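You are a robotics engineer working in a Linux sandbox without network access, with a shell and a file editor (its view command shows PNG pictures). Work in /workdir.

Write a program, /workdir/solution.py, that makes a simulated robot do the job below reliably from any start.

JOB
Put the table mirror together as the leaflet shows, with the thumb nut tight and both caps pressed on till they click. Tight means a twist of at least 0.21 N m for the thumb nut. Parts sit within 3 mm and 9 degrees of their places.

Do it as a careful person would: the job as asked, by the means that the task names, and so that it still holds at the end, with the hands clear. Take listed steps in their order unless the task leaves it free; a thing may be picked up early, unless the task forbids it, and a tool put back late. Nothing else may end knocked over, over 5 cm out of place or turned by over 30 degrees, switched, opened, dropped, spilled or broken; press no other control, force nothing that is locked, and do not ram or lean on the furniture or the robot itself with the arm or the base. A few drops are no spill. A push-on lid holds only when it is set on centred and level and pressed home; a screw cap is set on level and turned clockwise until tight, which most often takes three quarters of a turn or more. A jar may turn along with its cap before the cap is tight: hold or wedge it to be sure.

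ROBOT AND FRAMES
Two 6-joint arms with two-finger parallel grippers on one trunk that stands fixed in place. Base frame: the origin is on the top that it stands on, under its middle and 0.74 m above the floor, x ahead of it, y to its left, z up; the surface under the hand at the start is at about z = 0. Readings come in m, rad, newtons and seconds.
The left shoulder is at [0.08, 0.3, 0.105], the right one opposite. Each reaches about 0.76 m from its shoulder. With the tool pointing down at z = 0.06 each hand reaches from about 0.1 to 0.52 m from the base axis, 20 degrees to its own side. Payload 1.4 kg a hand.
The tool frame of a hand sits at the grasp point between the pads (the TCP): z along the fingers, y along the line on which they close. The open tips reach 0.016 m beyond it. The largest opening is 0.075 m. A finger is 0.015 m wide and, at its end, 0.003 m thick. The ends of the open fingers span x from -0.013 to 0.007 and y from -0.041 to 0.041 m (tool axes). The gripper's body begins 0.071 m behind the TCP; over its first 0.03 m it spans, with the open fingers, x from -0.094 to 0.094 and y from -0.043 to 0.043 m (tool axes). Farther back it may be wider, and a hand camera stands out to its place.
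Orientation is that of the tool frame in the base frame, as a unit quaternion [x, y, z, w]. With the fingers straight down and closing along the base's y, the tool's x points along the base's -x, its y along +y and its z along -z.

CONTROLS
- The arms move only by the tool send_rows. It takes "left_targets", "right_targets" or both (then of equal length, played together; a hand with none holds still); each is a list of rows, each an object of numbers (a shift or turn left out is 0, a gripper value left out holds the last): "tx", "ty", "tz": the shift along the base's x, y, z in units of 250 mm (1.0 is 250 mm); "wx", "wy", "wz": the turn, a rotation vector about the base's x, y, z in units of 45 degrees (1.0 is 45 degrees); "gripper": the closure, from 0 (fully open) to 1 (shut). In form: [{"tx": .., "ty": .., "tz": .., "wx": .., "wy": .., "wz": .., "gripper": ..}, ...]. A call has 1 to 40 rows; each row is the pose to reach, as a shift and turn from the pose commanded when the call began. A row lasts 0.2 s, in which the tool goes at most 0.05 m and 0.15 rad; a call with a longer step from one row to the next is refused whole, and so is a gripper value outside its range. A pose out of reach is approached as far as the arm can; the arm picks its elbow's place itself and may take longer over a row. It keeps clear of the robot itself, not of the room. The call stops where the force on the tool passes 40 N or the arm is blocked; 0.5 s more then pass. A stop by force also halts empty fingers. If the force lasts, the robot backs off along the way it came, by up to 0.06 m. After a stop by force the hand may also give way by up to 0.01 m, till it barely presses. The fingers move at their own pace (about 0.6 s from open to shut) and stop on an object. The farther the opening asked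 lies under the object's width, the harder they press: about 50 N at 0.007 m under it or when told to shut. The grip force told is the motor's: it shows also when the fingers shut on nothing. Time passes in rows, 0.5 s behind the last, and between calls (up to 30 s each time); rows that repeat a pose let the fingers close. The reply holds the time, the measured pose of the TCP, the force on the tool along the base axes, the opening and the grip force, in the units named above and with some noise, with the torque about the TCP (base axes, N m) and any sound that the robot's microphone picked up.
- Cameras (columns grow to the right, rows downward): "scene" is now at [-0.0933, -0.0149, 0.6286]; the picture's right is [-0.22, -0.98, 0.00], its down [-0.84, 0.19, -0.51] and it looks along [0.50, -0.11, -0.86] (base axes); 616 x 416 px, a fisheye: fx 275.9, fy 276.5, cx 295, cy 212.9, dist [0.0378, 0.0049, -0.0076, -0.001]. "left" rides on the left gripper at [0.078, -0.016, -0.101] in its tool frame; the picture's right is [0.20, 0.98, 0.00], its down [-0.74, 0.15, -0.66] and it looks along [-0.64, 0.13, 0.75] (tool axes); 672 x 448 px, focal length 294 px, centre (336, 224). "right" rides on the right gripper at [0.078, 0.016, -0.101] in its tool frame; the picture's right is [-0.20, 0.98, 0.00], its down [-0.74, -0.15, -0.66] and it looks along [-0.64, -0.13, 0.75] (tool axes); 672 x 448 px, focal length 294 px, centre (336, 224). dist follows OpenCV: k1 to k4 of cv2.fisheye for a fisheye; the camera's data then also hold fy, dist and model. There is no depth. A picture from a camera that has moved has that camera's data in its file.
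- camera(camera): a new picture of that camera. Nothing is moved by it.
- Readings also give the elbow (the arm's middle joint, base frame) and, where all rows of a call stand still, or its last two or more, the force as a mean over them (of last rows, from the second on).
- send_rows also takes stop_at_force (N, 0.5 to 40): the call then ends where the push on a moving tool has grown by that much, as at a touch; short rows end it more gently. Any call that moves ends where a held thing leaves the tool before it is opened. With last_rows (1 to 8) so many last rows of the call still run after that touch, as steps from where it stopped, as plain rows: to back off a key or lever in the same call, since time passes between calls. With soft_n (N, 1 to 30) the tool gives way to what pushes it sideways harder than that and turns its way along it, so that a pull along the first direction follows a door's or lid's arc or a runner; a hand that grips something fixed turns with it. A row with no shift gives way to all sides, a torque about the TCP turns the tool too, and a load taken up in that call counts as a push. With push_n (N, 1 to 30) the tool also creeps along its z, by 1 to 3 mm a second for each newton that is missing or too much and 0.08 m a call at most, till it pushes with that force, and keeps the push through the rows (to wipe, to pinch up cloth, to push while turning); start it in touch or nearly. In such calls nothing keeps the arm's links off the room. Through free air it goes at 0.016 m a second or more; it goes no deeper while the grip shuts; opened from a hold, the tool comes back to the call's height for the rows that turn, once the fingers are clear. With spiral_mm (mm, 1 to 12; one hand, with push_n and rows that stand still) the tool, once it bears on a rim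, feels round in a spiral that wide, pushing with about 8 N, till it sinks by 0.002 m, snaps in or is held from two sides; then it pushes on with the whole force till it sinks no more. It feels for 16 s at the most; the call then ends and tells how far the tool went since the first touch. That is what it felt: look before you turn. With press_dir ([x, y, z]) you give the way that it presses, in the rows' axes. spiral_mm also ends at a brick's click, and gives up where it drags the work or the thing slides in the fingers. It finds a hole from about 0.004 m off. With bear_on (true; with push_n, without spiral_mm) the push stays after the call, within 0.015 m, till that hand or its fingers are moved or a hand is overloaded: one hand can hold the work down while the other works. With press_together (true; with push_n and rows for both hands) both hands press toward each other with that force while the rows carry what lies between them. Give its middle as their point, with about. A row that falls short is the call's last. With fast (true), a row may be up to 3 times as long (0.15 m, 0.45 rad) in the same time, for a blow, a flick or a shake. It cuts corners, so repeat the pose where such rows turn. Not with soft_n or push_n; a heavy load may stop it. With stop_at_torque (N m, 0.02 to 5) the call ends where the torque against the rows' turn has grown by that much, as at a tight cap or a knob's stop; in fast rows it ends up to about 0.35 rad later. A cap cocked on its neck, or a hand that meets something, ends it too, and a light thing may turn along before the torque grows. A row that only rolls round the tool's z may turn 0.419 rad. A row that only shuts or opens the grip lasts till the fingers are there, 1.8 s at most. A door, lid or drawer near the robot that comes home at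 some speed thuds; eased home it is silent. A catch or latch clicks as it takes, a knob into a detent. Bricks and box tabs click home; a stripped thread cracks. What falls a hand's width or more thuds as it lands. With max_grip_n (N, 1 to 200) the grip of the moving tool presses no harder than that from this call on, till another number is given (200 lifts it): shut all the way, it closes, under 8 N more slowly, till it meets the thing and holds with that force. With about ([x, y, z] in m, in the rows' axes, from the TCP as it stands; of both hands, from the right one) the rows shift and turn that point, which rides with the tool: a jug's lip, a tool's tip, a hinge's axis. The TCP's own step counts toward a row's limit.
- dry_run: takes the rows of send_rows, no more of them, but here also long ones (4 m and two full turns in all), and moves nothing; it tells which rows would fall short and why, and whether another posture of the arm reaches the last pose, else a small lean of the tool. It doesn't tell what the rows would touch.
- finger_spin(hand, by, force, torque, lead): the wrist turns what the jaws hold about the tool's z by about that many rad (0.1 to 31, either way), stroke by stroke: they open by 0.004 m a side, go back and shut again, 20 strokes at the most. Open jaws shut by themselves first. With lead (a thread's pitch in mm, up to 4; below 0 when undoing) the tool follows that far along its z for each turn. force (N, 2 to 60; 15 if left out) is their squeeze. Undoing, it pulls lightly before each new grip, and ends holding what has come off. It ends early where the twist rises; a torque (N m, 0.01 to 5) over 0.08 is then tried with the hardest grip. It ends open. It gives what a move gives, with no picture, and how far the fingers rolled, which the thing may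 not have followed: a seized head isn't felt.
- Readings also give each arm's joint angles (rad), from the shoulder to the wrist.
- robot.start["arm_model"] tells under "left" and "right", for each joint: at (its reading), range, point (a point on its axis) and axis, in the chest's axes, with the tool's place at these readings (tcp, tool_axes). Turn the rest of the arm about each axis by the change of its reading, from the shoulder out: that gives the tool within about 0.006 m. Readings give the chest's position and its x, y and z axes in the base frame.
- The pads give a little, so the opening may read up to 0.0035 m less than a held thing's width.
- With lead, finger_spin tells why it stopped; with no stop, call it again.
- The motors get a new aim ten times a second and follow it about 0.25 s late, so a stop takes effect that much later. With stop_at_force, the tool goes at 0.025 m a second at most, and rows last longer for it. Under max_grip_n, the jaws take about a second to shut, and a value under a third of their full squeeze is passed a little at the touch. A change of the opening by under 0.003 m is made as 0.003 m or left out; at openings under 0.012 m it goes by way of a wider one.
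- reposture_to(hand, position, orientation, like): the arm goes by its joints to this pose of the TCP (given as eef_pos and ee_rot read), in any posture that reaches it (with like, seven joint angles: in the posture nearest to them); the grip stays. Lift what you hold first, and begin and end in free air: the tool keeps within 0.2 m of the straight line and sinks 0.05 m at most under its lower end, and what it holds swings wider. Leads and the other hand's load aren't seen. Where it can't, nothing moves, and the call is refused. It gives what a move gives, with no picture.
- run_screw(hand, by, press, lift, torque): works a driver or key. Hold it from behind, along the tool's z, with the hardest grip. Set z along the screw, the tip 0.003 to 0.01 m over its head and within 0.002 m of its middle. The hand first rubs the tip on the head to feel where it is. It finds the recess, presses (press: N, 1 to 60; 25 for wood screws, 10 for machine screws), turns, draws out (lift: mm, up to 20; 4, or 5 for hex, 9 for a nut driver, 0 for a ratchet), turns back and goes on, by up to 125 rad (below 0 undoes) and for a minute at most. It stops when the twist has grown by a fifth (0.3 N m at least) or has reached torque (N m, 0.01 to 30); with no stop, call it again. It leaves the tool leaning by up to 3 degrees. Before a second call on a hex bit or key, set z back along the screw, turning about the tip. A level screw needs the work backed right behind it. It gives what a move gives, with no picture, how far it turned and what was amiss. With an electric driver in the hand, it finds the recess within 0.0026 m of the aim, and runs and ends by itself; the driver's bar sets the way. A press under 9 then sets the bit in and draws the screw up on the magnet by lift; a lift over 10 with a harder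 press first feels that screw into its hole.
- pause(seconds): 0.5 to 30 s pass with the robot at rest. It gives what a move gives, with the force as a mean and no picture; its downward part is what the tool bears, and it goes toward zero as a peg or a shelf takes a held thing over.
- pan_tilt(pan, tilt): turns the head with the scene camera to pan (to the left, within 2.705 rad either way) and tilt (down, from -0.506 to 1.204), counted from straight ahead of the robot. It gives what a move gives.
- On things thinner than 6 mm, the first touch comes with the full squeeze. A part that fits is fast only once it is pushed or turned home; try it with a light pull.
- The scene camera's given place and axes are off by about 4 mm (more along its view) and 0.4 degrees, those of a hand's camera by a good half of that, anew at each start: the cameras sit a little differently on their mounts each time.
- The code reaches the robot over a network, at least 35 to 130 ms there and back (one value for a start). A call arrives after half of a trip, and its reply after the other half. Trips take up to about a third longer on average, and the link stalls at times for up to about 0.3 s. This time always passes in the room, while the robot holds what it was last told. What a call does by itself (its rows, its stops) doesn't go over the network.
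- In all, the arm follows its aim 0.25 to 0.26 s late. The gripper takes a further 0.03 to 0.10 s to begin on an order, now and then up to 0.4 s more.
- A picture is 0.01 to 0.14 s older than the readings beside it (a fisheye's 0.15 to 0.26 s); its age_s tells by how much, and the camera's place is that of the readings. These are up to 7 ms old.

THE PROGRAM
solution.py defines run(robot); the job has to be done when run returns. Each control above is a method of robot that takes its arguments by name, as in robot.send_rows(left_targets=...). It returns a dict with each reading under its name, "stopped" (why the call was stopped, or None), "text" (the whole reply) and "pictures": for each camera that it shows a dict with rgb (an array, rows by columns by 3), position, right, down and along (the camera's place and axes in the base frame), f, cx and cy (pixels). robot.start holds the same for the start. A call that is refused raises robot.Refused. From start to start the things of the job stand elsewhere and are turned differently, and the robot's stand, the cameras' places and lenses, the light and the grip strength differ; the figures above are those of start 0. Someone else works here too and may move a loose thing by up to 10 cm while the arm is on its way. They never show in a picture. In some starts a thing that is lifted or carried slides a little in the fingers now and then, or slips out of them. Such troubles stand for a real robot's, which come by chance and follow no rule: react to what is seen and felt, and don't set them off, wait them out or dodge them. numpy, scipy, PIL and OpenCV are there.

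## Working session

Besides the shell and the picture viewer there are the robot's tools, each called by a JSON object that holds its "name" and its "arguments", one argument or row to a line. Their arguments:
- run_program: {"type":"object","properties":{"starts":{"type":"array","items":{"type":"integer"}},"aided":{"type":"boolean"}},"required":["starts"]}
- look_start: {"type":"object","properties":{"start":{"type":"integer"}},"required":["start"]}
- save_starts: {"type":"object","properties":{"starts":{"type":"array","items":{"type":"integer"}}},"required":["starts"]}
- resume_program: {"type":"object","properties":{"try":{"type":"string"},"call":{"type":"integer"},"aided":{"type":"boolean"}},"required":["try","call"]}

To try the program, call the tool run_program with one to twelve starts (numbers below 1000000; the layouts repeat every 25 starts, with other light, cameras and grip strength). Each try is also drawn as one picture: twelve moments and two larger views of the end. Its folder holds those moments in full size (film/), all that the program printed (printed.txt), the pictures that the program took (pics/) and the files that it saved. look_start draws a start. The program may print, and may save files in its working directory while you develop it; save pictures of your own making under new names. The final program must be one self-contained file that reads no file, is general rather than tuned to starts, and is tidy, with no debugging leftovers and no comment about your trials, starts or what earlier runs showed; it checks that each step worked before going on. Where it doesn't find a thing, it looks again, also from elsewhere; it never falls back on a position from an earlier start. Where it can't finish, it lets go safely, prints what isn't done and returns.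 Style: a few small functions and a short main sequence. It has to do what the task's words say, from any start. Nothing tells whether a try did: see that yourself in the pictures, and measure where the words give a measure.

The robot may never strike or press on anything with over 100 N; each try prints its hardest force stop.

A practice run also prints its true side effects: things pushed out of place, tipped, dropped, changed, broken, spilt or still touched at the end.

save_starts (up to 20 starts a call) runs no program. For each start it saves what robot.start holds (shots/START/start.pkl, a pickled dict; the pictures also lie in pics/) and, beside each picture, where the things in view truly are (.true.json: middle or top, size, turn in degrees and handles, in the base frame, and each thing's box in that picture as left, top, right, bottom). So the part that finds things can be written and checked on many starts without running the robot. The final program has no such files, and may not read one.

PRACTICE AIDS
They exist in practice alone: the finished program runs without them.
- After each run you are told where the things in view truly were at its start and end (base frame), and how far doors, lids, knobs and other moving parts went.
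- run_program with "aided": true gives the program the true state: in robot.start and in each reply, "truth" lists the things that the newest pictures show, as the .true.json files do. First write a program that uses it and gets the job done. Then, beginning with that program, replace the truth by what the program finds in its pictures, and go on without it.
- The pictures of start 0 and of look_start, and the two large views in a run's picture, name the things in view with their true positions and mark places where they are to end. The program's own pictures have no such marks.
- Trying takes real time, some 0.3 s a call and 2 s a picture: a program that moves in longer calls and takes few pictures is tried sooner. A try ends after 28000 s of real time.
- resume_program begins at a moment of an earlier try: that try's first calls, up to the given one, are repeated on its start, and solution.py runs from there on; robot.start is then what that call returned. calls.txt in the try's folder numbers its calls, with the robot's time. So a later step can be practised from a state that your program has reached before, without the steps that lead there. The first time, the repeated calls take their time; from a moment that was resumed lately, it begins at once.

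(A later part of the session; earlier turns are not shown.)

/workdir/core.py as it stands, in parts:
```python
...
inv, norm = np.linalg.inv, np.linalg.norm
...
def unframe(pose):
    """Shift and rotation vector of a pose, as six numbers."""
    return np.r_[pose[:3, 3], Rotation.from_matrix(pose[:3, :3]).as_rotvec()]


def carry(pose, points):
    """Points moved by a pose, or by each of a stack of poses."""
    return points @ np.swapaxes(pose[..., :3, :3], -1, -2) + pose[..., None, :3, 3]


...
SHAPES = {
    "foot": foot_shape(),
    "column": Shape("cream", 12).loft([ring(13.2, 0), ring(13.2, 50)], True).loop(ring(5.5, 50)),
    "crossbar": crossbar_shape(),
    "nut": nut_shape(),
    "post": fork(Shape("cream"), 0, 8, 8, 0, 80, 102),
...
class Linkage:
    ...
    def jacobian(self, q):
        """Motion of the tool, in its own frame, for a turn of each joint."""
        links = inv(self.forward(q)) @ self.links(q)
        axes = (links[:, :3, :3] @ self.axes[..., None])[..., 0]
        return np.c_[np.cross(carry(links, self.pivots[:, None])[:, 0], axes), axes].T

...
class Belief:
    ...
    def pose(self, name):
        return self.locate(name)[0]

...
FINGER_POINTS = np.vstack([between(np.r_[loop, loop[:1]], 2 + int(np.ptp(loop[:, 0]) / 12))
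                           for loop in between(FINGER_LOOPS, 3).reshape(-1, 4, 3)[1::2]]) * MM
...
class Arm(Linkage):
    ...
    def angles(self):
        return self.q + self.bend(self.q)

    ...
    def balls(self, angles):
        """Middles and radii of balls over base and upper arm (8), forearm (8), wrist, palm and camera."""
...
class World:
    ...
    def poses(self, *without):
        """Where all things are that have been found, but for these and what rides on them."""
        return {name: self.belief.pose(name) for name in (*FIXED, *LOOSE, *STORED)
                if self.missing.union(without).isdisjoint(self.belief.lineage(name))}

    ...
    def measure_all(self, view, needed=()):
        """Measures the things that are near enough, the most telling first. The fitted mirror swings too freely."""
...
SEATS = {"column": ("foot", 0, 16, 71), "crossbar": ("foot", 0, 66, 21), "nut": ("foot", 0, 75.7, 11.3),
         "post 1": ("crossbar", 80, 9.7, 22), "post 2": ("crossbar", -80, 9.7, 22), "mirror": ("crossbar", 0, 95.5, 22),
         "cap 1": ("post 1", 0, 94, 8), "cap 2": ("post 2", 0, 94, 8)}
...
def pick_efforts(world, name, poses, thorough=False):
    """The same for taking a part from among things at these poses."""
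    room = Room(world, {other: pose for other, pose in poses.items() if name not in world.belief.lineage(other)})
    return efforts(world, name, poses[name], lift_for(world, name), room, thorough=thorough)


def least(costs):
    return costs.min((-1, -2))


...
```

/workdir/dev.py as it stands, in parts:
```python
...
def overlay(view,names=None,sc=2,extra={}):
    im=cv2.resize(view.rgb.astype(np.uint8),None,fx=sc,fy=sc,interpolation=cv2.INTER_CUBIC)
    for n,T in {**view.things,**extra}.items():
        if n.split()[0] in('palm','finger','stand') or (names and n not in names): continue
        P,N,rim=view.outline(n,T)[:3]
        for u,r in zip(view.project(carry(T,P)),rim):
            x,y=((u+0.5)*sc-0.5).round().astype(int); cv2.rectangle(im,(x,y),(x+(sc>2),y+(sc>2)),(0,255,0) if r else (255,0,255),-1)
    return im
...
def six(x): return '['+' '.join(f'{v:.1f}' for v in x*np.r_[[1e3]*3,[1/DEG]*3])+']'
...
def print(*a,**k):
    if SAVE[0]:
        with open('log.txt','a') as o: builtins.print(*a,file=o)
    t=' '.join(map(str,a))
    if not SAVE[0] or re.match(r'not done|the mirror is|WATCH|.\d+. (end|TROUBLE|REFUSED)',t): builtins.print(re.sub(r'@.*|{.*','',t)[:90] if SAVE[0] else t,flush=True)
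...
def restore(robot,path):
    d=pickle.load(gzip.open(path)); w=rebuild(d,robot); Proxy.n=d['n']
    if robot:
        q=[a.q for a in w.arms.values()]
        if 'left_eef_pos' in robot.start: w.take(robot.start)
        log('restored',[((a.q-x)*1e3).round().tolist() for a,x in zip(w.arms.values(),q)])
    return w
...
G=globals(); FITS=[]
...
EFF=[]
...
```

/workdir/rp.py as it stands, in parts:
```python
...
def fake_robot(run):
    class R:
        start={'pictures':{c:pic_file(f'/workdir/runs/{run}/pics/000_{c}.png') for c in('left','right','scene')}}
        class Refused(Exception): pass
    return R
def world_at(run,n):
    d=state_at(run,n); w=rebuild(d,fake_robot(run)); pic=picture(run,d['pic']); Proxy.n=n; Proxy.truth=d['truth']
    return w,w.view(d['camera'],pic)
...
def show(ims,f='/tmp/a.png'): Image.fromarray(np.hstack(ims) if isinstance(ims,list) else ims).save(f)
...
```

{"name": "run_program", "arguments": {
  "starts": [254,256,257,258,259,262,264,266,271,251,267,260]
}}

```text
start 254: the program ran to its end; ended at 830 s after 425 calls; force stops 0; side effects: none; picture: runs/033_start254/film.png
truly, at the start (base frame, m): mirror foot middle [0.234, -0.112, 0.044], turned 78.0 degrees; cream column middle [0.345, -0.104, 0.025], turned 134.0 degrees; crossbar middle [0.207, 0.216, 0.016], turned -30.0 degrees; forked post middle [0.396, 0.253, 0.059], turned -90.0 degrees; forked post middle [0.396, 0.187, 0.059], turned -90.0 degrees; round mirror middle [0.396, -0.24, 0.08], turned -90.0 degrees; thumb nut middle [0.336, -0.35, 0.008], turned -13.0 degrees; post cap middle [0.23, 0.0, 0.009], turned -173.0 degrees; post cap middle [0.405, 0.114, 0.009], turned -20.0 degrees; leaflet middle [0.611, -0.103, 0.133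], turned -84.0 degrees
truly, at the end (base frame, m): mirror foot middle [0.147, 0.02, 0.044], turned -90.0 degrees; cream column middle [0.147, 0.02, 0.041], turned -167.0 degrees; crossbar middle [0.147, 0.02, 0.082], turned -85.0 degrees; forked post middle [0.139, 0.1, 0.127], turned -84.0 degrees; forked post middle [0.155, -0.06, 0.127], turned -85.0 degrees; round mirror middle [0.147, 0.02, 0.162], turned -85.0 degrees; thumb nut middle [0.147, 0.02, 0.083], turned 15.0 degrees; post cap middle [0.155, -0.059, 0.179], turned -175.0 degrees; post cap middle [0.139, 0.1, 0.179], turned -84.0 degrees
the mirror is assembled
[425] end 1308s cpu 102

start 256: the program ran to its end; ended at 1033 s after 497 calls; force stops 0; side effects: none; picture: runs/033_start256/film.png
truly, at the start (base frame, m): mirror foot middle [0.359, -0.219, 0.044], turned 103.0 degrees; cream column middle [0.124, 0.075, 0.025], turned -166.0 degrees; crossbar middle [0.365, -0.007, 0.016], turned 47.0 degrees; forked post middle [0.243, 0.105, 0.059], turned -45.0 degrees; forked post middle [0.289, 0.059, 0.059], turned -45.0 degrees; round mirror middle [0.591, -0.243, 0.08], turned -45.0 degrees; thumb nut middle [0.156, -0.117, 0.008], turned -104.0 degrees; post cap middle [0.503, -0.135, 0.009], turned -48.0 degrees; leaflet middle [0.632, 0.044, 0.133], turned -49.0 degrees
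truly, at the end (base frame, m): mirror foot middle [0.149, -0.014, 0.044], turned -125.0 degrees; cream column middle [0.148, -0.014, 0.041], turned 125.0 degrees; crossbar middle [0.149, -0.014, 0.082], turned 56.0 degrees; forked post middle [0.104, -0.08, 0.127], turned -124.0 degrees; forked post middle [0.194, 0.052, 0.127], turned 56.0 degrees; round mirror middle [0.149, -0.014, 0.162], turned 56.0 degrees; thumb nut middle [0.149, -0.014, 0.083], turned -133.0 degrees; post cap middle [0.194, 0.052, 0.18], turned -34.0 degrees; post cap middle [0.104, -0.08, 0.179], turned -34.0 degrees
[364] TROUBLE the cap 1 is not where it should be 
[373] TROUBLE the cap 1 is not where it should be 
[382] TROUBLE the cap 1 is not where it should be 
[405] TROUBLE the cap 1 does not sit right 
the mirror is assembled
[497] end 1615s cpu 169

start 257: the program ran to its end; ended at 904 s after 461 calls; force stops 0; side effects: none; picture: runs/033_start257/film.png
truly, at the start (base frame, m): mirror foot middle [0.398, -0.094, 0.044], turned 121.0 degrees; cream column middle [0.263, -0.176, 0.025], turned -90.0 degrees; crossbar middle [0.259, 0.267, 0.016], turned -93.0 degrees; forked post middle [0.396, 0.153, 0.059], turned -90.0 degrees; forked post middle [0.396, 0.087, 0.059], turned -90.0 degrees; round mirror middle [0.396, -0.34, 0.08], turned -90.0 degrees; thumb nut middle [0.269, -0.363, 0.008], turned -44.0 degrees; post cap middle [0.249, -0.007, 0.009], turned -54.0 degrees; leaflet middle [0.609, -0.101, 0.133], turned -88.0 degrees
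truly, at the end (base frame, m): mirror foot middle [0.139, -0.015, 0.044], turned 60.0 degrees; cream column middle [0.139, -0.015, 0.041], turned -69.0 degrees; crossbar middle [0.139, -0.015, 0.082], turned -124.0 degrees; forked post middle [0.184, 0.05, 0.127], turned -124.0 degrees; forked post middle [0.094, -0.081, 0.127], turned -124.0 degrees; round mirror middle [0.139, -0.015, 0.162], turned 56.0 degrees; thumb nut middle [0.139, -0.015, 0.083], turned -56.0 degrees; post cap middle [0.184, 0.05, 0.179], turned 56.0 degrees; post cap middle [0.094, -0.081, 0.179], turned -34.0 degrees; leaflet middle [0.609, -0.101, 0.133], turned -88.0 degrees
the mirror is assembled
[461] end 1425s cpu 132

start 258: the program ran to its end; ended at 838 s after 422 calls; force stops 0; side effects: none; picture: runs/033_start258/film.png
truly, at the start (base frame, m): mirror foot middle [0.338, -0.06, 0.044], turned -169.0 degrees; cream column middle [0.23, -0.288, 0.025], turned -72.0 degrees; crossbar middle [0.164, 0.098, 0.016], turned -100.0 degrees; forked post middle [0.396, 0.153, 0.059], turned -90.0 degrees; forked post middle [0.396, 0.087, 0.059], turned -90.0 degrees; round mirror middle [0.396, -0.34, 0.08], turned -90.0 degrees; thumb nut middle [0.296, -0.324, 0.008], turned 47.0 degrees; post cap middle [0.462, -0.029, 0.009], turned -143.0 degrees; post cap middle [0.319, -0.225, 0.009], turned -97.0 degrees; leaflet middle [0.623, -0.089, 0.133], turned -88.0 degrees
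truly, at the end (base frame, m): mirror foot middle [0.219, -0.059, 0.044], turned 69.0 degrees; cream column middle [0.219, -0.058, 0.041], turned 27.0 degrees; crossbar middle [0.219, -0.059, 0.082], turned -112.0 degrees; forked post middle [0.189, -0.133, 0.127], turned -112.0 degrees; forked post middle [0.249, 0.015, 0.127], turned -112.0 degrees; round mirror middle [0.219, -0.059, 0.162], turned 68.0 degrees; thumb nut middle [0.219, -0.059, 0.083], turned 76.0 degrees; post cap middle [0.249, 0.015, 0.179], turned 158.0 degrees; post cap middle [0.189, -0.133, 0.179], turned -22.0 degrees
the mirror is assembled
[422] end 1342s cpu 106

start 259: the program ran to its end; ended at 1050 s after 549 calls; force stops 0; side effects: none; picture: runs/033_start259/film.png
truly, at the start (base frame, m): mirror foot middle [0.249, -0.12, 0.044], turned 123.0 degrees; cream column middle [0.105, 0.017, 0.025], turned -8.0 degrees; crossbar middle [0.296, 0.386, 0.016], turned 28.0 degrees; forked post middle [0.396, 0.253, 0.059], turned -90.0 degrees; forked post middle [0.396, 0.187, 0.059], turned -90.0 degrees; round mirror middle [0.396, -0.24, 0.08], turned -90.0 degrees; thumb nut middle [0.348, 0.005, 0.008], turned 11.0 degrees; post cap middle [0.232, -0.307, 0.009], turned 48.0 degrees; leaflet middle [0.61, 0.018, 0.133], turned -92.0 degrees
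truly, at the end (base frame, m): mirror foot middle [0.153, 0.006, 0.044], turned -90.0 degrees; cream column middle [0.153, 0.006, 0.041], turned 33.0 degrees; crossbar middle [0.152, 0.006, 0.082], turned -90.0 degrees; forked post middle [0.152, -0.074, 0.127], turned -90.0 degrees; forked post middle [0.153, 0.086, 0.127], turned -91.0 degrees; round mirror middle [0.153, 0.006, 0.162], turned -90.0 degrees; thumb nut middle [0.153, 0.006, 0.083], turned 119.0 degrees; post cap middle [0.153, 0.086, 0.179], turned 89.0 degrees; post cap middle [0.152, -0.074, 0.179], turned -180.0 degrees
[341] TROUBLE the mirror is not where it should be 
[464] TROUBLE the cap 2 does not sit right 
the mirror is assembled
[549] end 1672s cpu 161

start 262: the program ran to its end; ended at 992 s after 515 calls; force stops 0; side effects: none; picture: runs/033_start262/film.png
truly, at the start (base frame, m): mirror foot middle [0.433, -0.322, 0.044], turned 78.0 degrees; cream column middle [0.122, -0.021, 0.025], turned 166.0 degrees; crossbar middle [0.386, 0.059, 0.016], turned -62.0 degrees; forked post middle [0.243, 0.105, 0.059], turned -45.0 degrees; forked post middle [0.289, 0.059, 0.059], turned -45.0 degrees; round mirror middle [0.591, -0.243, 0.08], turned -45.0 degrees; thumb nut middle [0.63, -0.192, 0.008], turned -99.0 degrees; post cap middle [0.457, -0.163, 0.009], turned 144.0 degrees; post cap middle [0.313, -0.084, 0.009], turned 10.0 degrees; leaflet middle [0.577, 0.097, 0.133], turned -45.0 degrees
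truly, at the end (base frame, m): mirror foot middle [0.148, -0.04, 0.044], turned -90.0 degrees; cream column middle [0.148, -0.04, 0.041], turned 47.0 degrees; crossbar middle [0.148, -0.04, 0.082], turned 96.0 degrees; forked post middle [0.14, 0.04, 0.127], turned -84.0 degrees; forked post middle [0.156, -0.119, 0.127], turned -84.0 degrees; round mirror middle [0.148, -0.04, 0.162], turned 96.0 degrees; thumb nut middle [0.148, -0.04, 0.083], turned -72.0 degrees; post cap middle [0.155, -0.119, 0.179], turned -174.0 degrees; post cap middle [0.14, 0.039, 0.18], turned 5.0 degrees; leaflet middle [0.577, 0.097, 0.133], turned -45.0 degrees
[252] TROUBLE the fingers have missed the nut 
[281] TROUBLE the foot is not where it should be 
the mirror is assembled
[515] end 1524s cpu 149

start 264: the program ran to its end; ended at 957 s after 473 calls; force stops 2, the hardest at 40 N; side effects: none; picture: runs/033_start264/film.png
truly, at the start (base frame, m): mirror foot middle [0.38, -0.141, 0.044], turned 89.0 degrees; cream column middle [0.203, -0.088, 0.025], turned -103.0 degrees; crossbar middle [0.216, 0.032, 0.016], turned -36.0 degrees; forked post middle [0.278, 0.07, 0.059], turned -45.0 degrees; forked post middle [0.325, 0.023, 0.059], turned -45.0 degrees; round mirror middle [0.626, -0.279, 0.08], turned -45.0 degrees; thumb nut middle [0.486, -0.252, 0.008], turned 161.0 degrees; post cap middle [0.416, -0.291, 0.009], turned -132.0 degrees; leaflet middle [0.572, 0.101, 0.133], turned -47.0 degrees
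truly, at the end (base frame, m): mirror foot middle [0.124, -0.058, 0.044], turned 89.0 degrees; cream column middle [0.124, -0.058, 0.041], turned -105.0 degrees; crossbar middle [0.125, -0.058, 0.082], turned -91.0 degrees; forked post middle [0.126, 0.022, 0.127], turned -91.0 degrees; forked post middle [0.123, -0.138, 0.127], turned -91.0 degrees; round mirror middle [0.125, -0.058, 0.162], turned 89.0 degrees; thumb nut middle [0.124, -0.058, 0.083], turned 11.0 degrees; post cap middle [0.123, -0.139, 0.179], turned -1.0 degrees; post cap middle [0.126, 0.022, 0.179], turned -92.0 degrees; leaflet middle [0.572, 0.101, 0.133], turned -47.0 degrees
[376] TROUBLE the right arm was stopped 
[393] TROUBLE the right arm was stopped 
[396] TROUBLE no free way to the cap 2 
the mirror is assembled
[473] end 1498s cpu 136

start 266: the program ran to its end; ended at 871 s after 434 calls; force stops 0; side effects: none; picture: runs/033_start266/film.png
truly, at the start (base frame, m): mirror foot middle [0.328, -0.223, 0.044], turned -54.0 degrees; cream column middle [0.351, -0.105, 0.025], turned 82.0 degrees; crossbar middle [0.159, -0.24, 0.016], turned 124.0 degrees; forked post middle [0.207, -0.001, 0.059], turned -45.0 degrees; forked post middle [0.254, -0.047, 0.059], turned -45.0 degrees; round mirror middle [0.556, -0.349, 0.08], turned -45.0 degrees; post cap middle [0.457, -0.126, 0.009], turned -131.0 degrees; post cap middle [0.396, -0.381, 0.009], turned 169.0 degrees; leaflet middle [0.562, -0.035, 0.133], turned -43.0 degrees
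truly, at the end (base frame, m): mirror foot middle [0.126, -0.059, 0.044], turned -98.0 degrees; cream column middle [0.126, -0.059, 0.041], turned 126.0 degrees; crossbar middle [0.126, -0.059, 0.082], turned -100.0 degrees; forked post middle [0.139, 0.019, 0.127], turned -100.0 degrees; forked post middle [0.112, -0.138, 0.127], turned -100.0 degrees; round mirror middle [0.126, -0.059, 0.162], turned 80.0 degrees; thumb nut middle [0.126, -0.059, 0.083], turned -109.0 degrees; post cap middle [0.139, 0.019, 0.179], turned 170.0 degrees; post cap middle [0.112, -0.138, 0.179], turned -100.0 degrees; leaflet middle [0.562, -0.035, 0.133], turned -43.0 degrees
the mirror is assembled
[434] end 1376s cpu 108

start 271: the program ran to its end; ended at 842 s after 396 calls; force stops 0; side effects: none; picture: runs/033_start271/film.png
truly, at the start (base frame, m): mirror foot middle [0.31, -0.101, 0.044], turned 140.0 degrees; cream column middle [0.442, -0.025, 0.025], turned -140.0 degrees; crossbar middle [0.239, 0.196, 0.016], turned 69.0 degrees; forked post middle [0.396, 0.153, 0.059], turned -90.0 degrees; forked post middle [0.396, 0.087, 0.059], turned -90.0 degrees; round mirror middle [0.396, -0.34, 0.08], turned -90.0 degrees; thumb nut middle [0.447, -0.206, 0.008], turned -148.0 degrees; post cap middle [0.185, -0.06, 0.009], turned 29.0 degrees; leaflet middle [0.624, -0.094, 0.133], turned -90.0 degrees
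truly, at the end (base frame, m): mirror foot middle [0.256, 0.008, 0.044], turned 33.0 degrees; cream column middle [0.256, 0.008, 0.041], turned 158.0 degrees; crossbar middle [0.256, 0.008, 0.082], turned 39.0 degrees; forked post middle [0.319, 0.059, 0.127], turned -141.0 degrees; forked post middle [0.194, -0.042, 0.127], turned -141.0 degrees; round mirror middle [0.256, 0.008, 0.162], turned 39.0 degrees; thumb nut middle [0.256, 0.008, 0.083], turned -168.0 degrees; post cap middle [0.295, -0.494, 0.009], turned -131.0 degrees; post cap middle [0.185, -0.06, 0.009], turned 29.0 degrees
[390] TROUBLE the cap 1 is out of reach 
[391] TROUBLE the cap 1 is out of reach 
[392] TROUBLE the cap 1 is out of reach 
[393] TROUBLE the cap 1 is out of reach 
[394] TROUBLE the cap 1 is out of reach 
[395] TROUBLE the cap 1 is out of reach 
not done: cap 1, cap 2
[396] end 1390s cpu 126

start 251: the program ran to its end; ended at 1010 s after 491 calls; force stops 0; side effects: none; picture: runs/033_start251/film.png
truly, at the start (base frame, m): mirror foot middle [0.294, -0.17, 0.044], turned -162.0 degrees; cream column middle [0.106, 0.026, 0.025], turned 3.0 degrees; crossbar middle [0.342, 0.057, 0.016], turned -43.0 degrees; forked post middle [0.172, 0.105, 0.059], turned -45.0 degrees; forked post middle [0.218, 0.059, 0.059], turned -45.0 degrees; round mirror middle [0.52, -0.243, 0.08], turned -45.0 degrees; thumb nut middle [0.236, -0.054, 0.008], turned 114.0 degrees; post cap middle [0.126, -0.183, 0.009], turned 119.0 degrees; post cap middle [0.466, -0.1, 0.009], turned -129.0 degrees; leaflet middle [0.561, 0.031, 0.133], turned -46.0 degrees
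truly, at the end (base frame, m): mirror foot middle [0.145, -0.02, 0.044], turned 105.0 degrees; cream column middle [0.145, -0.019, 0.041], turned -89.0 degrees; crossbar middle [0.145, -0.02, 0.082], turned -82.0 degrees; forked post middle [0.157, -0.099, 0.127], turned -82.0 degrees; forked post middle [0.134, 0.06, 0.127], turned -82.0 degrees; round mirror middle [0.146, -0.02, 0.162], turned 98.0 degrees; thumb nut middle [0.145, -0.02, 0.083], turned -101.0 degrees; post cap middle [0.134, 0.06, 0.179], turned 98.0 degrees; post cap middle [0.157, -0.099, 0.179], turned -82.0 degrees; leaflet middle [0.561, 0.031, 0.133], turned -46.0 degrees
the mirror is assembled
[491] end 1666s cpu 160

start 267: the program ran to its end; ended at 1270 s after 626 calls; force stops 0; side effects: none; picture: runs/033_start267/film.png
truly, at the start (base frame, m): mirror foot middle [0.378, -0.11, 0.044], turned -110.0 degrees; cream column middle [0.315, 0.13, 0.025], turned 144.0 degrees; crossbar middle [0.073, 0.069, 0.016], turned -33.0 degrees; forked post middle [0.243, 0.105, 0.059], turned -45.0 degrees; forked post middle [0.289, 0.059, 0.059], turned -45.0 degrees; round mirror middle [0.591, -0.243, 0.08], turned -45.0 degrees; thumb nut middle [0.561, -0.111, 0.008], turned -178.0 degrees; post cap middle [0.372, -0.294, 0.009], turned -93.0 degrees; post cap middle [0.386, -0.383, 0.009], turned -117.0 degrees; leaflet middle [0.59, 0.088, 0.133], turned -43.0 degrees
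truly, at the end (base frame, m): mirror foot middle [0.199, -0.07, 0.044], turned -117.0 degrees; cream column middle [0.199, -0.07, 0.041], turned 80.0 degrees; crossbar middle [0.199, -0.07, 0.082], turned 62.0 degrees; forked post middle [0.236, 0.001, 0.127], turned 62.0 degrees; forked post middle [0.162, -0.141, 0.127], turned -118.0 degrees; round mirror middle [0.199, -0.07, 0.162], turned 62.0 degrees; thumb nut middle [0.199, -0.07, 0.083], turned 168.0 degrees; post cap middle [0.236, 0.001, 0.179], turned 62.0 degrees; post cap middle [0.162, -0.141, 0.179], turned -28.0 degrees; leaflet middle [0.59, 0.088, 0.133], turned -43.0 degrees
[54] TROUBLE the foot has slipped out of the fingers 
[129] TROUBLE the crossbar is not where it should be 
[146] TROUBLE the crossbar has slipped out of the fingers 
[529] TROUBLE the cap 2 does not sit right 
[581] TROUBLE the cap 2 does not go into its place 
the mirror is assembled
[626] end 2018s cpu 231

start 260: the program ran to its end; ended at 950 s after 464 calls; force stops 0; side effects: none; picture: runs/033_start260/film.png
truly, at the start (base frame, m): mirror foot middle [0.31, -0.086, 0.044], turned -35.0 degrees; cream column middle [0.192, 0.212, 0.025], turned 80.0 degrees; crossbar middle [0.236, 0.303, 0.016], turned 179.0 degrees; forked post middle [0.346, 0.203, 0.059], turned -90.0 degrees; forked post middle [0.346, 0.137, 0.059], turned -90.0 degrees; round mirror middle [0.346, -0.29, 0.08], turned -90.0 degrees; thumb nut middle [0.491, -0.293, 0.008], turned 65.0 degrees; post cap middle [0.223, -0.325, 0.009], turned 114.0 degrees; post cap middle [0.178, 0.037, 0.009], turned -120.0 degrees; leaflet middle [0.542, -0.026, 0.133], turned -88.0 degrees
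truly, at the end (base frame, m): mirror foot middle [0.218, -0.04, 0.044], turned 57.0 degrees; cream column middle [0.218, -0.04, 0.041], turned -46.0 degrees; crossbar middle [0.218, -0.04, 0.082], turned -123.0 degrees; forked post middle [0.261, 0.027, 0.127], turned -123.0 degrees; forked post middle [0.175, -0.107, 0.127], turned -123.0 degrees; round mirror middle [0.218, -0.04, 0.162], turned -123.0 degrees; thumb nut middle [0.218, -0.04, 0.083], turned 51.0 degrees; post cap middle [0.175, -0.107, 0.179], turned -123.0 degrees; post cap middle [0.261, 0.027, 0.179], turned 147.0 degrees; leaflet middle [0.542, -0.026, 0.133], turned -88.0 degrees
the mirror is assembled
[464] end 1501s cpu 114
```

```bash
cd /workdir; cat lg.sh; echo ---271; grep -n "site\|TROUBLE\|CHECK" runs/033_start271/log.txt | cut -c1-160 | head -30; ./lg.sh 033_start271 370 396 200 30; echo ---264;  ./lg.sh 033_start264 355 400 330 50
```

```text
#!/bin/sh
# lg.sh RUN from to : log lines by call number (repeats of "out of reach" folded, at most 90 lines)
awk -v a=$2 -v b=$3 '{ if (match($0,/^\[[0-9]+\]/)) n=substr($0,2,RLENGTH-2)+0; if (n>=a && n<=b && $0 !~ /^setback|CHECKPOINT/) { r=($0 ~ /out of reach, appr/); if (!(r && seen++>2)) print } }' $(ls runs/$1/log.txt 2>/dev/null || echo runs/$1/printed.txt) | sed 's/@ .*assemble>/@ /; s/hand out of reach, approached as far as the arm can//' | cut -c1-${4:-170} | head -${5:-90}
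---271
3:[17] CHECKPOINT foot 29s
26:[43] CHECKPOINT foot 256s
28:[44] site [260.0 0.0 0.0 0.0 0.0 90.0] 8 8s 18.5 18.3
46:[69] CHECKPOINT column 348s
48:[70] site stay 8 1s 17.5 17.5
71:[118] CHECKPOINT crossbar 466s
88:[144] CHECKPOINT nut 525s
145:[305] CHECKPOINT post 1 1169s
147:[306] site none 5 3s 25.8 25.8
164:[334] CHECKPOINT post 2 1233s
183:[364] CHECKPOINT mirror 1302s
185:[365] site none 3 2s 22.1 22.1
201:[389] CHECKPOINT cap 1 1371s
203:[390] TROUBLE the cap 1 is out of reach @ _run_module_as_main>_run_code>run>assemble>fit_part>fetch>pick><genexpr>>choices
205:[390] CHECKPOINT cap 1 1374s
207:[391] TROUBLE the cap 1 is out of reach @ _run_module_as_main>_run_code>run>assemble>fit_part>fetch>pick><genexpr>>choices
209:[391] CHECKPOINT cap 1 1376s
211:[392] TROUBLE the cap 1 is out of reach @ _run_module_as_main>_run_code>run>assemble>fit_part>fetch>pick><genexpr>>choices
213:[392] CHECKPOINT cap 1 1378s
215:[393] TROUBLE the cap 1 is out of reach @ _run_module_as_main>_run_code>run>assemble>fit_part>fetch>pick><genexpr>>choices
217:[393] CHECKPOINT cap 1 1381s
219:[394] TROUBLE the cap 1 is out of reach @ _run_module_as_main>_run_code>run>assemble>fit_part>fetch>pick><genexpr>>choices
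221:[394] CHECKPOINT cap 1 1384s
223:[395] TROUBLE the cap 1 is out of reach @ _run_module_as_main>_run_code>run>assemble>fit_part>fetch>pick><genexpr>>choices
[370] look r rac 85/137 mir 94/155 cap2 93/47 | 
[372] look r rac 87/136 mir 92/146 cap2 89/49 | 
[372] steered right [-1.1 -0.1 -0.0 -0.0 -0.2 0.0] 3 calls
[372] at mirror pitch 25 roll 0 up -0.9
[375] look r rac 95/108 mir 87/107 cap2 99/60 | 
[375] in hand mirror [1.3 0.1 -0.1 0.2 0.5 0.2] w12.0
[377] look r mir 92/64 foo 99/44 cro 91/106 pos1 79/93 hol 67/74 col 99/13 nut 84/93 | 
[380] look r mir 89/62 pos2 83/74 foo 99/43 cro 87/100 pos1 96/80 !hol 65/76 p0.9 col 99/18 nut 89/79 | 
[381] steered mirror [-0.3 -0.8 -0.3 -0.0 0.0 0.2] 5 calls
[386] lowered mirror [3.0 2.1 3.4 -0.3 0.9 -0.3]
[389] look r pos2 76/90 foo 99/72 mir 83/92 cro 94/108 !pos1 59/95 p0.7 hol 72/95 nut 84/45 | 
[389] released mirror crossbar [0.2 0.7 0.0 0.1 -0.2 0.7]
done: mirror
[390] look s foo 72/55 rac 89/120 !pos2 50/40 p0.8 cro 74/36 pos1 89/29 hol 73/60 col 95/16 cap1 94/41 | 
[390] TROUBLE the cap 1 is out of reach @ fit_part>fetch>pick><genexpr>>choices
[391] look s foo 76/55 rac 89/122 !pos2 48/41 p0.9 cro 74/37 pos1 85/29 hol 74/60 col 93/16 cap1 95/41 | 
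[391] TROUBLE the cap 1 is out of reach @ fit_part>fetch>pick><genexpr>>choices
[392] look s foo 76/56 rac 90/121 !pos2 48/41 p0.9 cro 76/36 pos1 84/30 hol 73/60 col 93/16 cap1 95/41 | 
[392] TROUBLE the cap 1 is out of reach @ fit_part>fetch>pick><genexpr>>choices
[393] look s foo 77/56 rac 89/121 !pos2 47/41 p0.9 cro 80/36 pos1 81/31 hol 75/59 col 93/16 cap1 95/41 | 
[393] TROUBLE the cap 1 is out of reach @ fit_part>fetch>pick><genexpr>>choices
[394] look s foo 78/56 rac 88/121 !pos2 50/40 p0.9 cro 79/36 pos1 83/30 hol 76/59 col 87/16 cap1 96/41 | 
[394] TROUBLE the cap 1 is out of reach @ fit_part>fetch>pick><genexpr>>choices
[395] look s foo 80/56 rac 89/121 !pos2 50/42 p0.9 cro 80/36 pos1 81/31 hol 76/58 col 96/16 cap1 94/41 | 
[395] TROUBLE the cap 1 is out of reach @ fit_part>fetch>pick><genexpr>>choices
not done: cap 1, cap 2
[396] end 1390s cpu 126 {'pan_tilt': 1, 'n pan_tilt': 1, 'send_rows': 974, 'n send_rows': 292, 'camera': 114, 'n camera': 103}
---264
[358] lowered cap 1 [1.1 -1.0 3.0 -1.0 -1.7 0.2]
[361] look r pos1 97/112 foo 99/132 cro 95/56 pos2 70/92 cap1 90/55 col 75/38 nut 90/37 | 
[361] released cap 1 post 1 [0.2 0.6 0.8 1.1 0.5 2.6]
[361] choice right 55 1.4
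[363] look r pos1 92/130 foo 99/46 cro 96/73 pos2 93/75 cap1 93/67 col 99/29 !nut 57/82 p0.1 | 
[365] look r pos1 87/147 foo 99/51 cro 92/90 pos2 96/66 cap1 85/57 col 94/38 !nut 57/87 p0.1 | 
[365] steered right [-0.1 -0.3 0.1 -0.2 -0.0 0.0] 3 calls
[369] send_rows  heard: snap
done: cap 1
[372] look s foo 97/65 !cro 63/65 p0.9 !pos2 55/54 p0.9 rac 72>2mm>83/143 hol 85/94 col 93/18 cap1 87/51 !nut 58/34 p0.1 | 
[372] choice right 45 9.3
[375] look r rac 29>4mm>85/80 cap2 29>5mm>88/187 | 
[376] send_rows STOP stopped in row 5 (right hand): the force on the tool passed its limit at 40 N (the readings are from after the stop); the commanded pose is now the measured one
[376] TROUBLE the right arm was stopped @ fit_part>fetch>pick>reach_for>glide>follow>send>command
[377] look s foo 97/65 !cro 65/64 p0.9 !pos2 56/44 p0.9 hol 85/94 col 92/18 cap1 91/48 !nut 59/34 p0.1 | 
[377] choice right 41 11.4
[379] look r rac 11>4mm>93/72 cap2 6>4mm>87/160 | 
[381] look r rac 94/70 cap2 89/141 | 
[387] look r rac 78/42 cap2 70>0mm>85/150 | 
[389] look r rac 75/69 cap2 94/139 | 
[392] steered right [-1.5 1.5 -0.6 -0.4 0.0 0.2] 12 calls
[392] at cap 2 pitch 45 roll 13 up -0.7
[393] send_rows STOP stopped in row 1 (right hand): the force on the tool passed its limit at 40 N (the readings are from after the stop); the commanded pose is now the measured one
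[393] TROUBLE the right arm was stopped @ fit_part>fetch>pick>seize>grip>grip>command
[394] look s foo 97/65 !cro 61/63 p0.9 !pos2 56/42 p0.9 pos1 91/13 rac 80/94 hol 85/94 col 92/18 cap1 91/48 !nut 58/34 p0.1 | 
[394] choice right 45 13.5
[396] look r rac 42>2mm>92/83 cap2 12>7mm>98/146 | 
[396] TROUBLE no free way to the cap 2 @ fit_part>fetch>pick>reach_for
[397] look s foo 97/65 !cro 61/64 p0.9 !pos2 57/44 p0.9 pos1 91/12 rac 69>3mm>84/98 hol 85/94 col 93/18 cap1 89/49 !nut 57/34 p0.1 | 
[397] choice right 46 13.3
[397] choice right 40 13.5
[399] look r rac 95/62 cap2 86/121 | 
```

```bash
cd /workdir; export OMP_NUM_THREADS=1; ./lg.sh 033_start271 144 306 250 70 | grep -v "look"; cat > t_z.py <<'E'
from rp import *
run='033_start271'
w=restore(None,f'runs/{run}/ck_305.pkl'); w.robot=fake_robot(run)
steps=[s for s in SEATS if s not in w.done]
picks = {name: pick_efforts(w, name, w.poses(*steps[:k])) for k, name in enumerate(steps)}
picks["foot"] = pick_efforts(w, "foot", w.poses())
for k,v in picks.items(): print(k,least(v))
print(w.belief.value['nut'].round(3), w.belief.parent['nut'])
import time; t=time.time(); old=EFF.clear
s=G['choose_site'](w,steps); print(s)
E
timeout 100 python t_z.py
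```

```text
[144] released crossbar foot [0.4 0.3 -0.4 -0.6 1.0 0.2]
done: crossbar
[145] choice right 0 1.8
[150] steered right [-1.2 -0.3 1.0 0.1 -0.2 -0.0] 1 calls
[150] at nut pitch 0 roll 0 up -1.0
[153] in hand nut [1.2 -0.1 -1.1 0.1 -0.2 -0.1] w28.2
[159] steered nut [0.4 -0.3 0.6 -0.1 -0.2 0.1] 5 calls
[163] lowered nut [2.0 -1.0 10.8 -0.0 -1.1 -0.3]
[164] send_rows  the right tool went since the first touch: [0.0, 0.0002, 0.0001]
[177] steered nut [-0.0 0.3 -1.7 0.1 0.2 -0.0] 11 calls
[181] lowered nut [2.9 -1.2 12.0 -1.3 -1.6 0.1]
[182] send_rows  the right tool went since the first touch: [0.0001, 0.0001, 0.0002]
[191] steered nut [0.1 -0.2 -1.4 -0.1 0.1 0.0] 7 calls
[195] lowered nut [-0.5 1.5 4.7 0.1 0.4 0.5]
[198] released nut foot [-0.0 0.0 -0.8 1.2 0.2 0.8]
[205] steered right [-0.1 -0.0 -0.9 -0.2 -0.2 0.1] 4 calls
[205] at nut pitch -1 roll -0 up -1.0
[209] stroke -179 z5.6 M 0.07
[215] stroke -181 z5.0 M 0.05
[220] stroke -180 z4.5 M 0.06
[225] stroke -180 z4.0 M 0.06
[231] stroke -180 z3.6 M 0.05
[235] send_rows STOP stopped in row 30 (right hand): the torque grew by the amount asked; the commanded pose is now the measured one
[236] stroke -176 z3.1 M -0.01
[242] stroke -177 z2.8 M 0.03
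[248] stroke -181 z2.4 M 0.06
[253] stroke -180 z1.9 M 0.04
[258] stroke -180 z1.4 M 0.09
[270] stroke -181 z0.8 M 0.03 0.06 0.09 0.03 0.09 0.07 0.08
[281] stroke -180 z0.3 M 0.03 0.06 0.06 0.03 0.07 0.1 0.1
[288] stroke -76 z0.1 M 0.13 0.13 0.25
[302] stroke -5 z0.1 M 0.03 -0.01 0.02 0.01 0.02 0.02 -0.07 0.21 0.3 0.33 0.41
done: nut
[306] site none 5 3s 25.8 25.8
[306] choice left 8 1.7
post 1 0.8120833669248742
post 2 0.8581450198980178
mirror 0.9740376066640903
cap 1 inf
cap 2 0.716952083535287
foot 0.9123815932748545
[[ 0.94 -0.34 -0.    0.  ]
 [ 0.34  0.94 -0.01  0.  ]
 [ 0.01  0.01  1.    0.08]
 [ 0.    0.    0.    1.  ]] foot
[305] site none 5 3s 25.8 25.8
None
```

```bash
cd /workdir; export OMP_NUM_THREADS=1; ./lg.sh 033_start264 399 425 200 30; cat > t_x.py <<'E'
from rp import *
ims=[]
for n in (375,381,389,399):
    w,v=world_at('033_start264',n); w.measure_all(v,['cap 2']); print(n,v.notes,w.belief.pose('cap 2')[:3,3],six(unframe(inv(w.belief.pose('rack'))@w.belief.pose('cap 2'))), w.arms['right'].q.round(2))
    ims.append(np.uint8(255*(overlay(v,['cap 2','rack'],2)[100:800,250:1100]/255)**0.7))
show(np.vstack([np.hstack(ims[:2]),np.hstack(ims[2:])]))
E
timeout 100 python t_x.py; grep -n "" runs/033_start264/calls.txt | sed -n 374,378p
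```

```text
[399] look r rac 95/62 cap2 86/121 | 
[401] look r rac 82/67 cap2 93/138 | 
[404] look r rac 75/51 cap2 93/137 | 
[411] look r rac 79/65 cap2 96/140 | 
[415] look r rac 86/75 cap2 89/139 | 
[419] steered right [-0.2 -0.4 -1.5 0.3 -0.2 -0.1] 19 calls
[419] at cap 2 pitch 45 roll 13 up -0.7
[422] look r rac 70/61 cap2 84/103 | 
[422] in hand cap 2 [-2.3 0.0 0.3 0.1 2.7 16.4] w21.8
[422] halfway [140.9 118.5 3.0 -7.9 -13.6 -59.6] [140.0 120.0 0.0 0.0 0.0 -60.0]
[424] look r cro 95/41 cap2 89/98 | 
375 ['rac 29>4mm>85/80', 'cap2 29>5mm>88/187'] [ 0.72 -0.27 -0.  ] [55.5 74.0 -0.1 0.0 0.2 19.7] [0.11 1.18 0.44 0.7  1.92 0.51]
381 ['rac 94/70', 'cap2 89/141'] [ 0.72 -0.27 -0.  ] [55.2 74.0 -0.2 0.0 0.2 19.9] [0.1  1.03 0.86 0.39 1.89 0.59]
389 ['rac 75/69', 'cap2 94/139'] [ 0.72 -0.26 -0.  ] [54.2 74.1 -0.2 -0.0 0.2 19.1] [0.11 1.03 0.87 0.38 1.89 0.59]
399 ['rac 95/62', 'cap2 86/121'] [ 0.72 -0.26 -0.  ] [54.7 80.0 -0.2 -0.0 0.2 17.0] [0.18 0.99 0.83 0.54 2.07 0.79]
374:374 806.6 s send_rows
375:375 806.7 s camera
376:376 808.9 s send_rows
377:377 809.0 s camera
378:378 815.2 s send_rows
```

View /tmp/a.png

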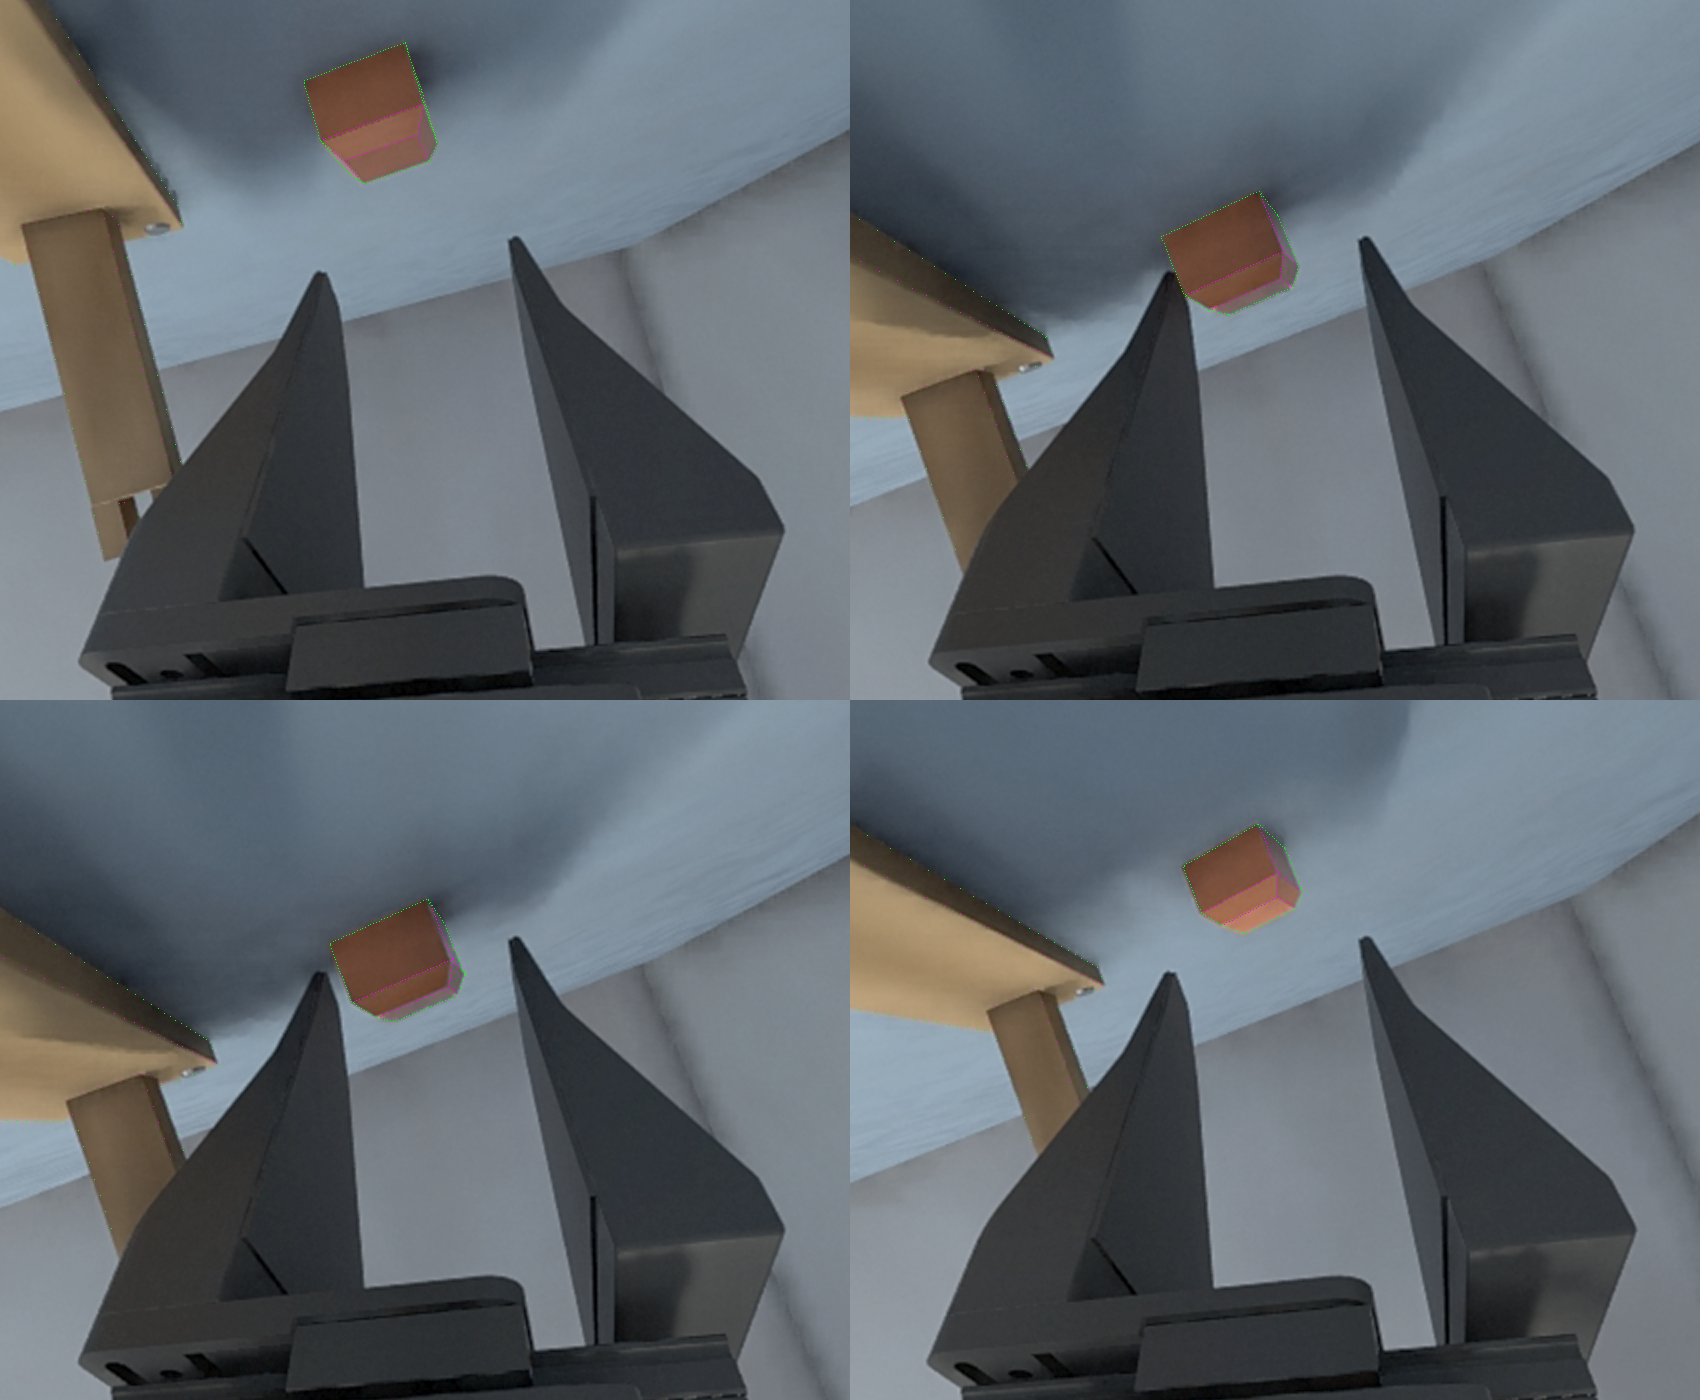

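```bash
cd /workdir; export OMP_NUM_THREADS=1; cat > t_x.py <<'E'
from rp import *
ims=[]
for n in (375,377,381,389,394,415):
    w,v=world_at('033_start264',n); arm=w.arms['right']; a=arm.angles(); m,r=arm.balls(a); P=carry(w.belief.pose('rack'),SHAPES['rack'].points)
    d=cdist(m,P).min(1)-r; t=m[:,2]-r; k=np.argsort(d)[:4]; tool=w.belief.pose('right')
    F=carry(tool,np.vstack([(FINGER_POINTS+Y*arm.opening/2)*[1,s,1] for s in(-1,1)])); Q=carry(inv(tool),P); 
    J=arm.jacobian(a); amp=np.abs(inv(J.T))[:3]@np.array([.4,1,.8,.15,.1,.1])
    print(n,'rack',k,(d[k]*1e3).round(),'table',t[4:].argmin()+4,round(t[4:].min()*1e3),'fing',round(cdist(F,P).min()*1e3),round(F[:,2].min()*1e3,1),'near',(Q[cdist(m[k[:1]],P).argmin()]*1e3).round(),'amp',amp.round(),arm.q.round(2))
    if v.camera[0]=='s': ims.append(np.uint8(255*(cv2.resize(v.rgb[40:200,300:480],None,fx=5,fy=5,interpolation=cv2.INTER_CUBIC).clip(0,255)/255)**0.6))
show(ims)
E
timeout 100 python t_x.py
```

```text
375 rack [38 36 39 37] [14. 18. 18. 31.] table 39 45 fing 26 38.7 near [  84.  -16. -126.] amp [39. 32. 25.] [0.11 1.18 0.44 0.7  1.92 0.51]
377 rack [36 38 39 35] [ 4.  9. 12. 26.] table 39 15 fing 15 2.9 near [  59.  -14. -129.] amp [29. 26. 19.] [0.13 1.2  0.5  0.68 1.94 0.52]
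381 rack [36 38 39 21] [ 8. 16. 17. 27.] table 39 14 fing 11 5.8 near [  58.  -16. -135.] amp [10. 11. 11.] [0.1  1.03 0.86 0.39 1.89 0.59]
389 rack [36 39 38 21] [ 7. 14. 14. 25.] table 39 11 fing 8 1.8 near [  57.  -15. -134.] amp [10. 11. 11.] [0.11 1.03 0.87 0.38 1.89 0.59]
394 rack [36 38 39 35] [ 8. 17. 19. 28.] table 39 16 fing 21 8.3 near [  59.  -17. -134.] amp [11. 12. 11.] [0.11 1.04 0.84 0.41 1.88 0.6 ]
415 rack [36 17 35 21] [28. 36. 36. 38.] table 39 10 fing 16 1.9 near [  47.  -45. -133.] amp [13. 23. 13.] [0.15 1.15 0.62 0.58 2.06 0.75]
```

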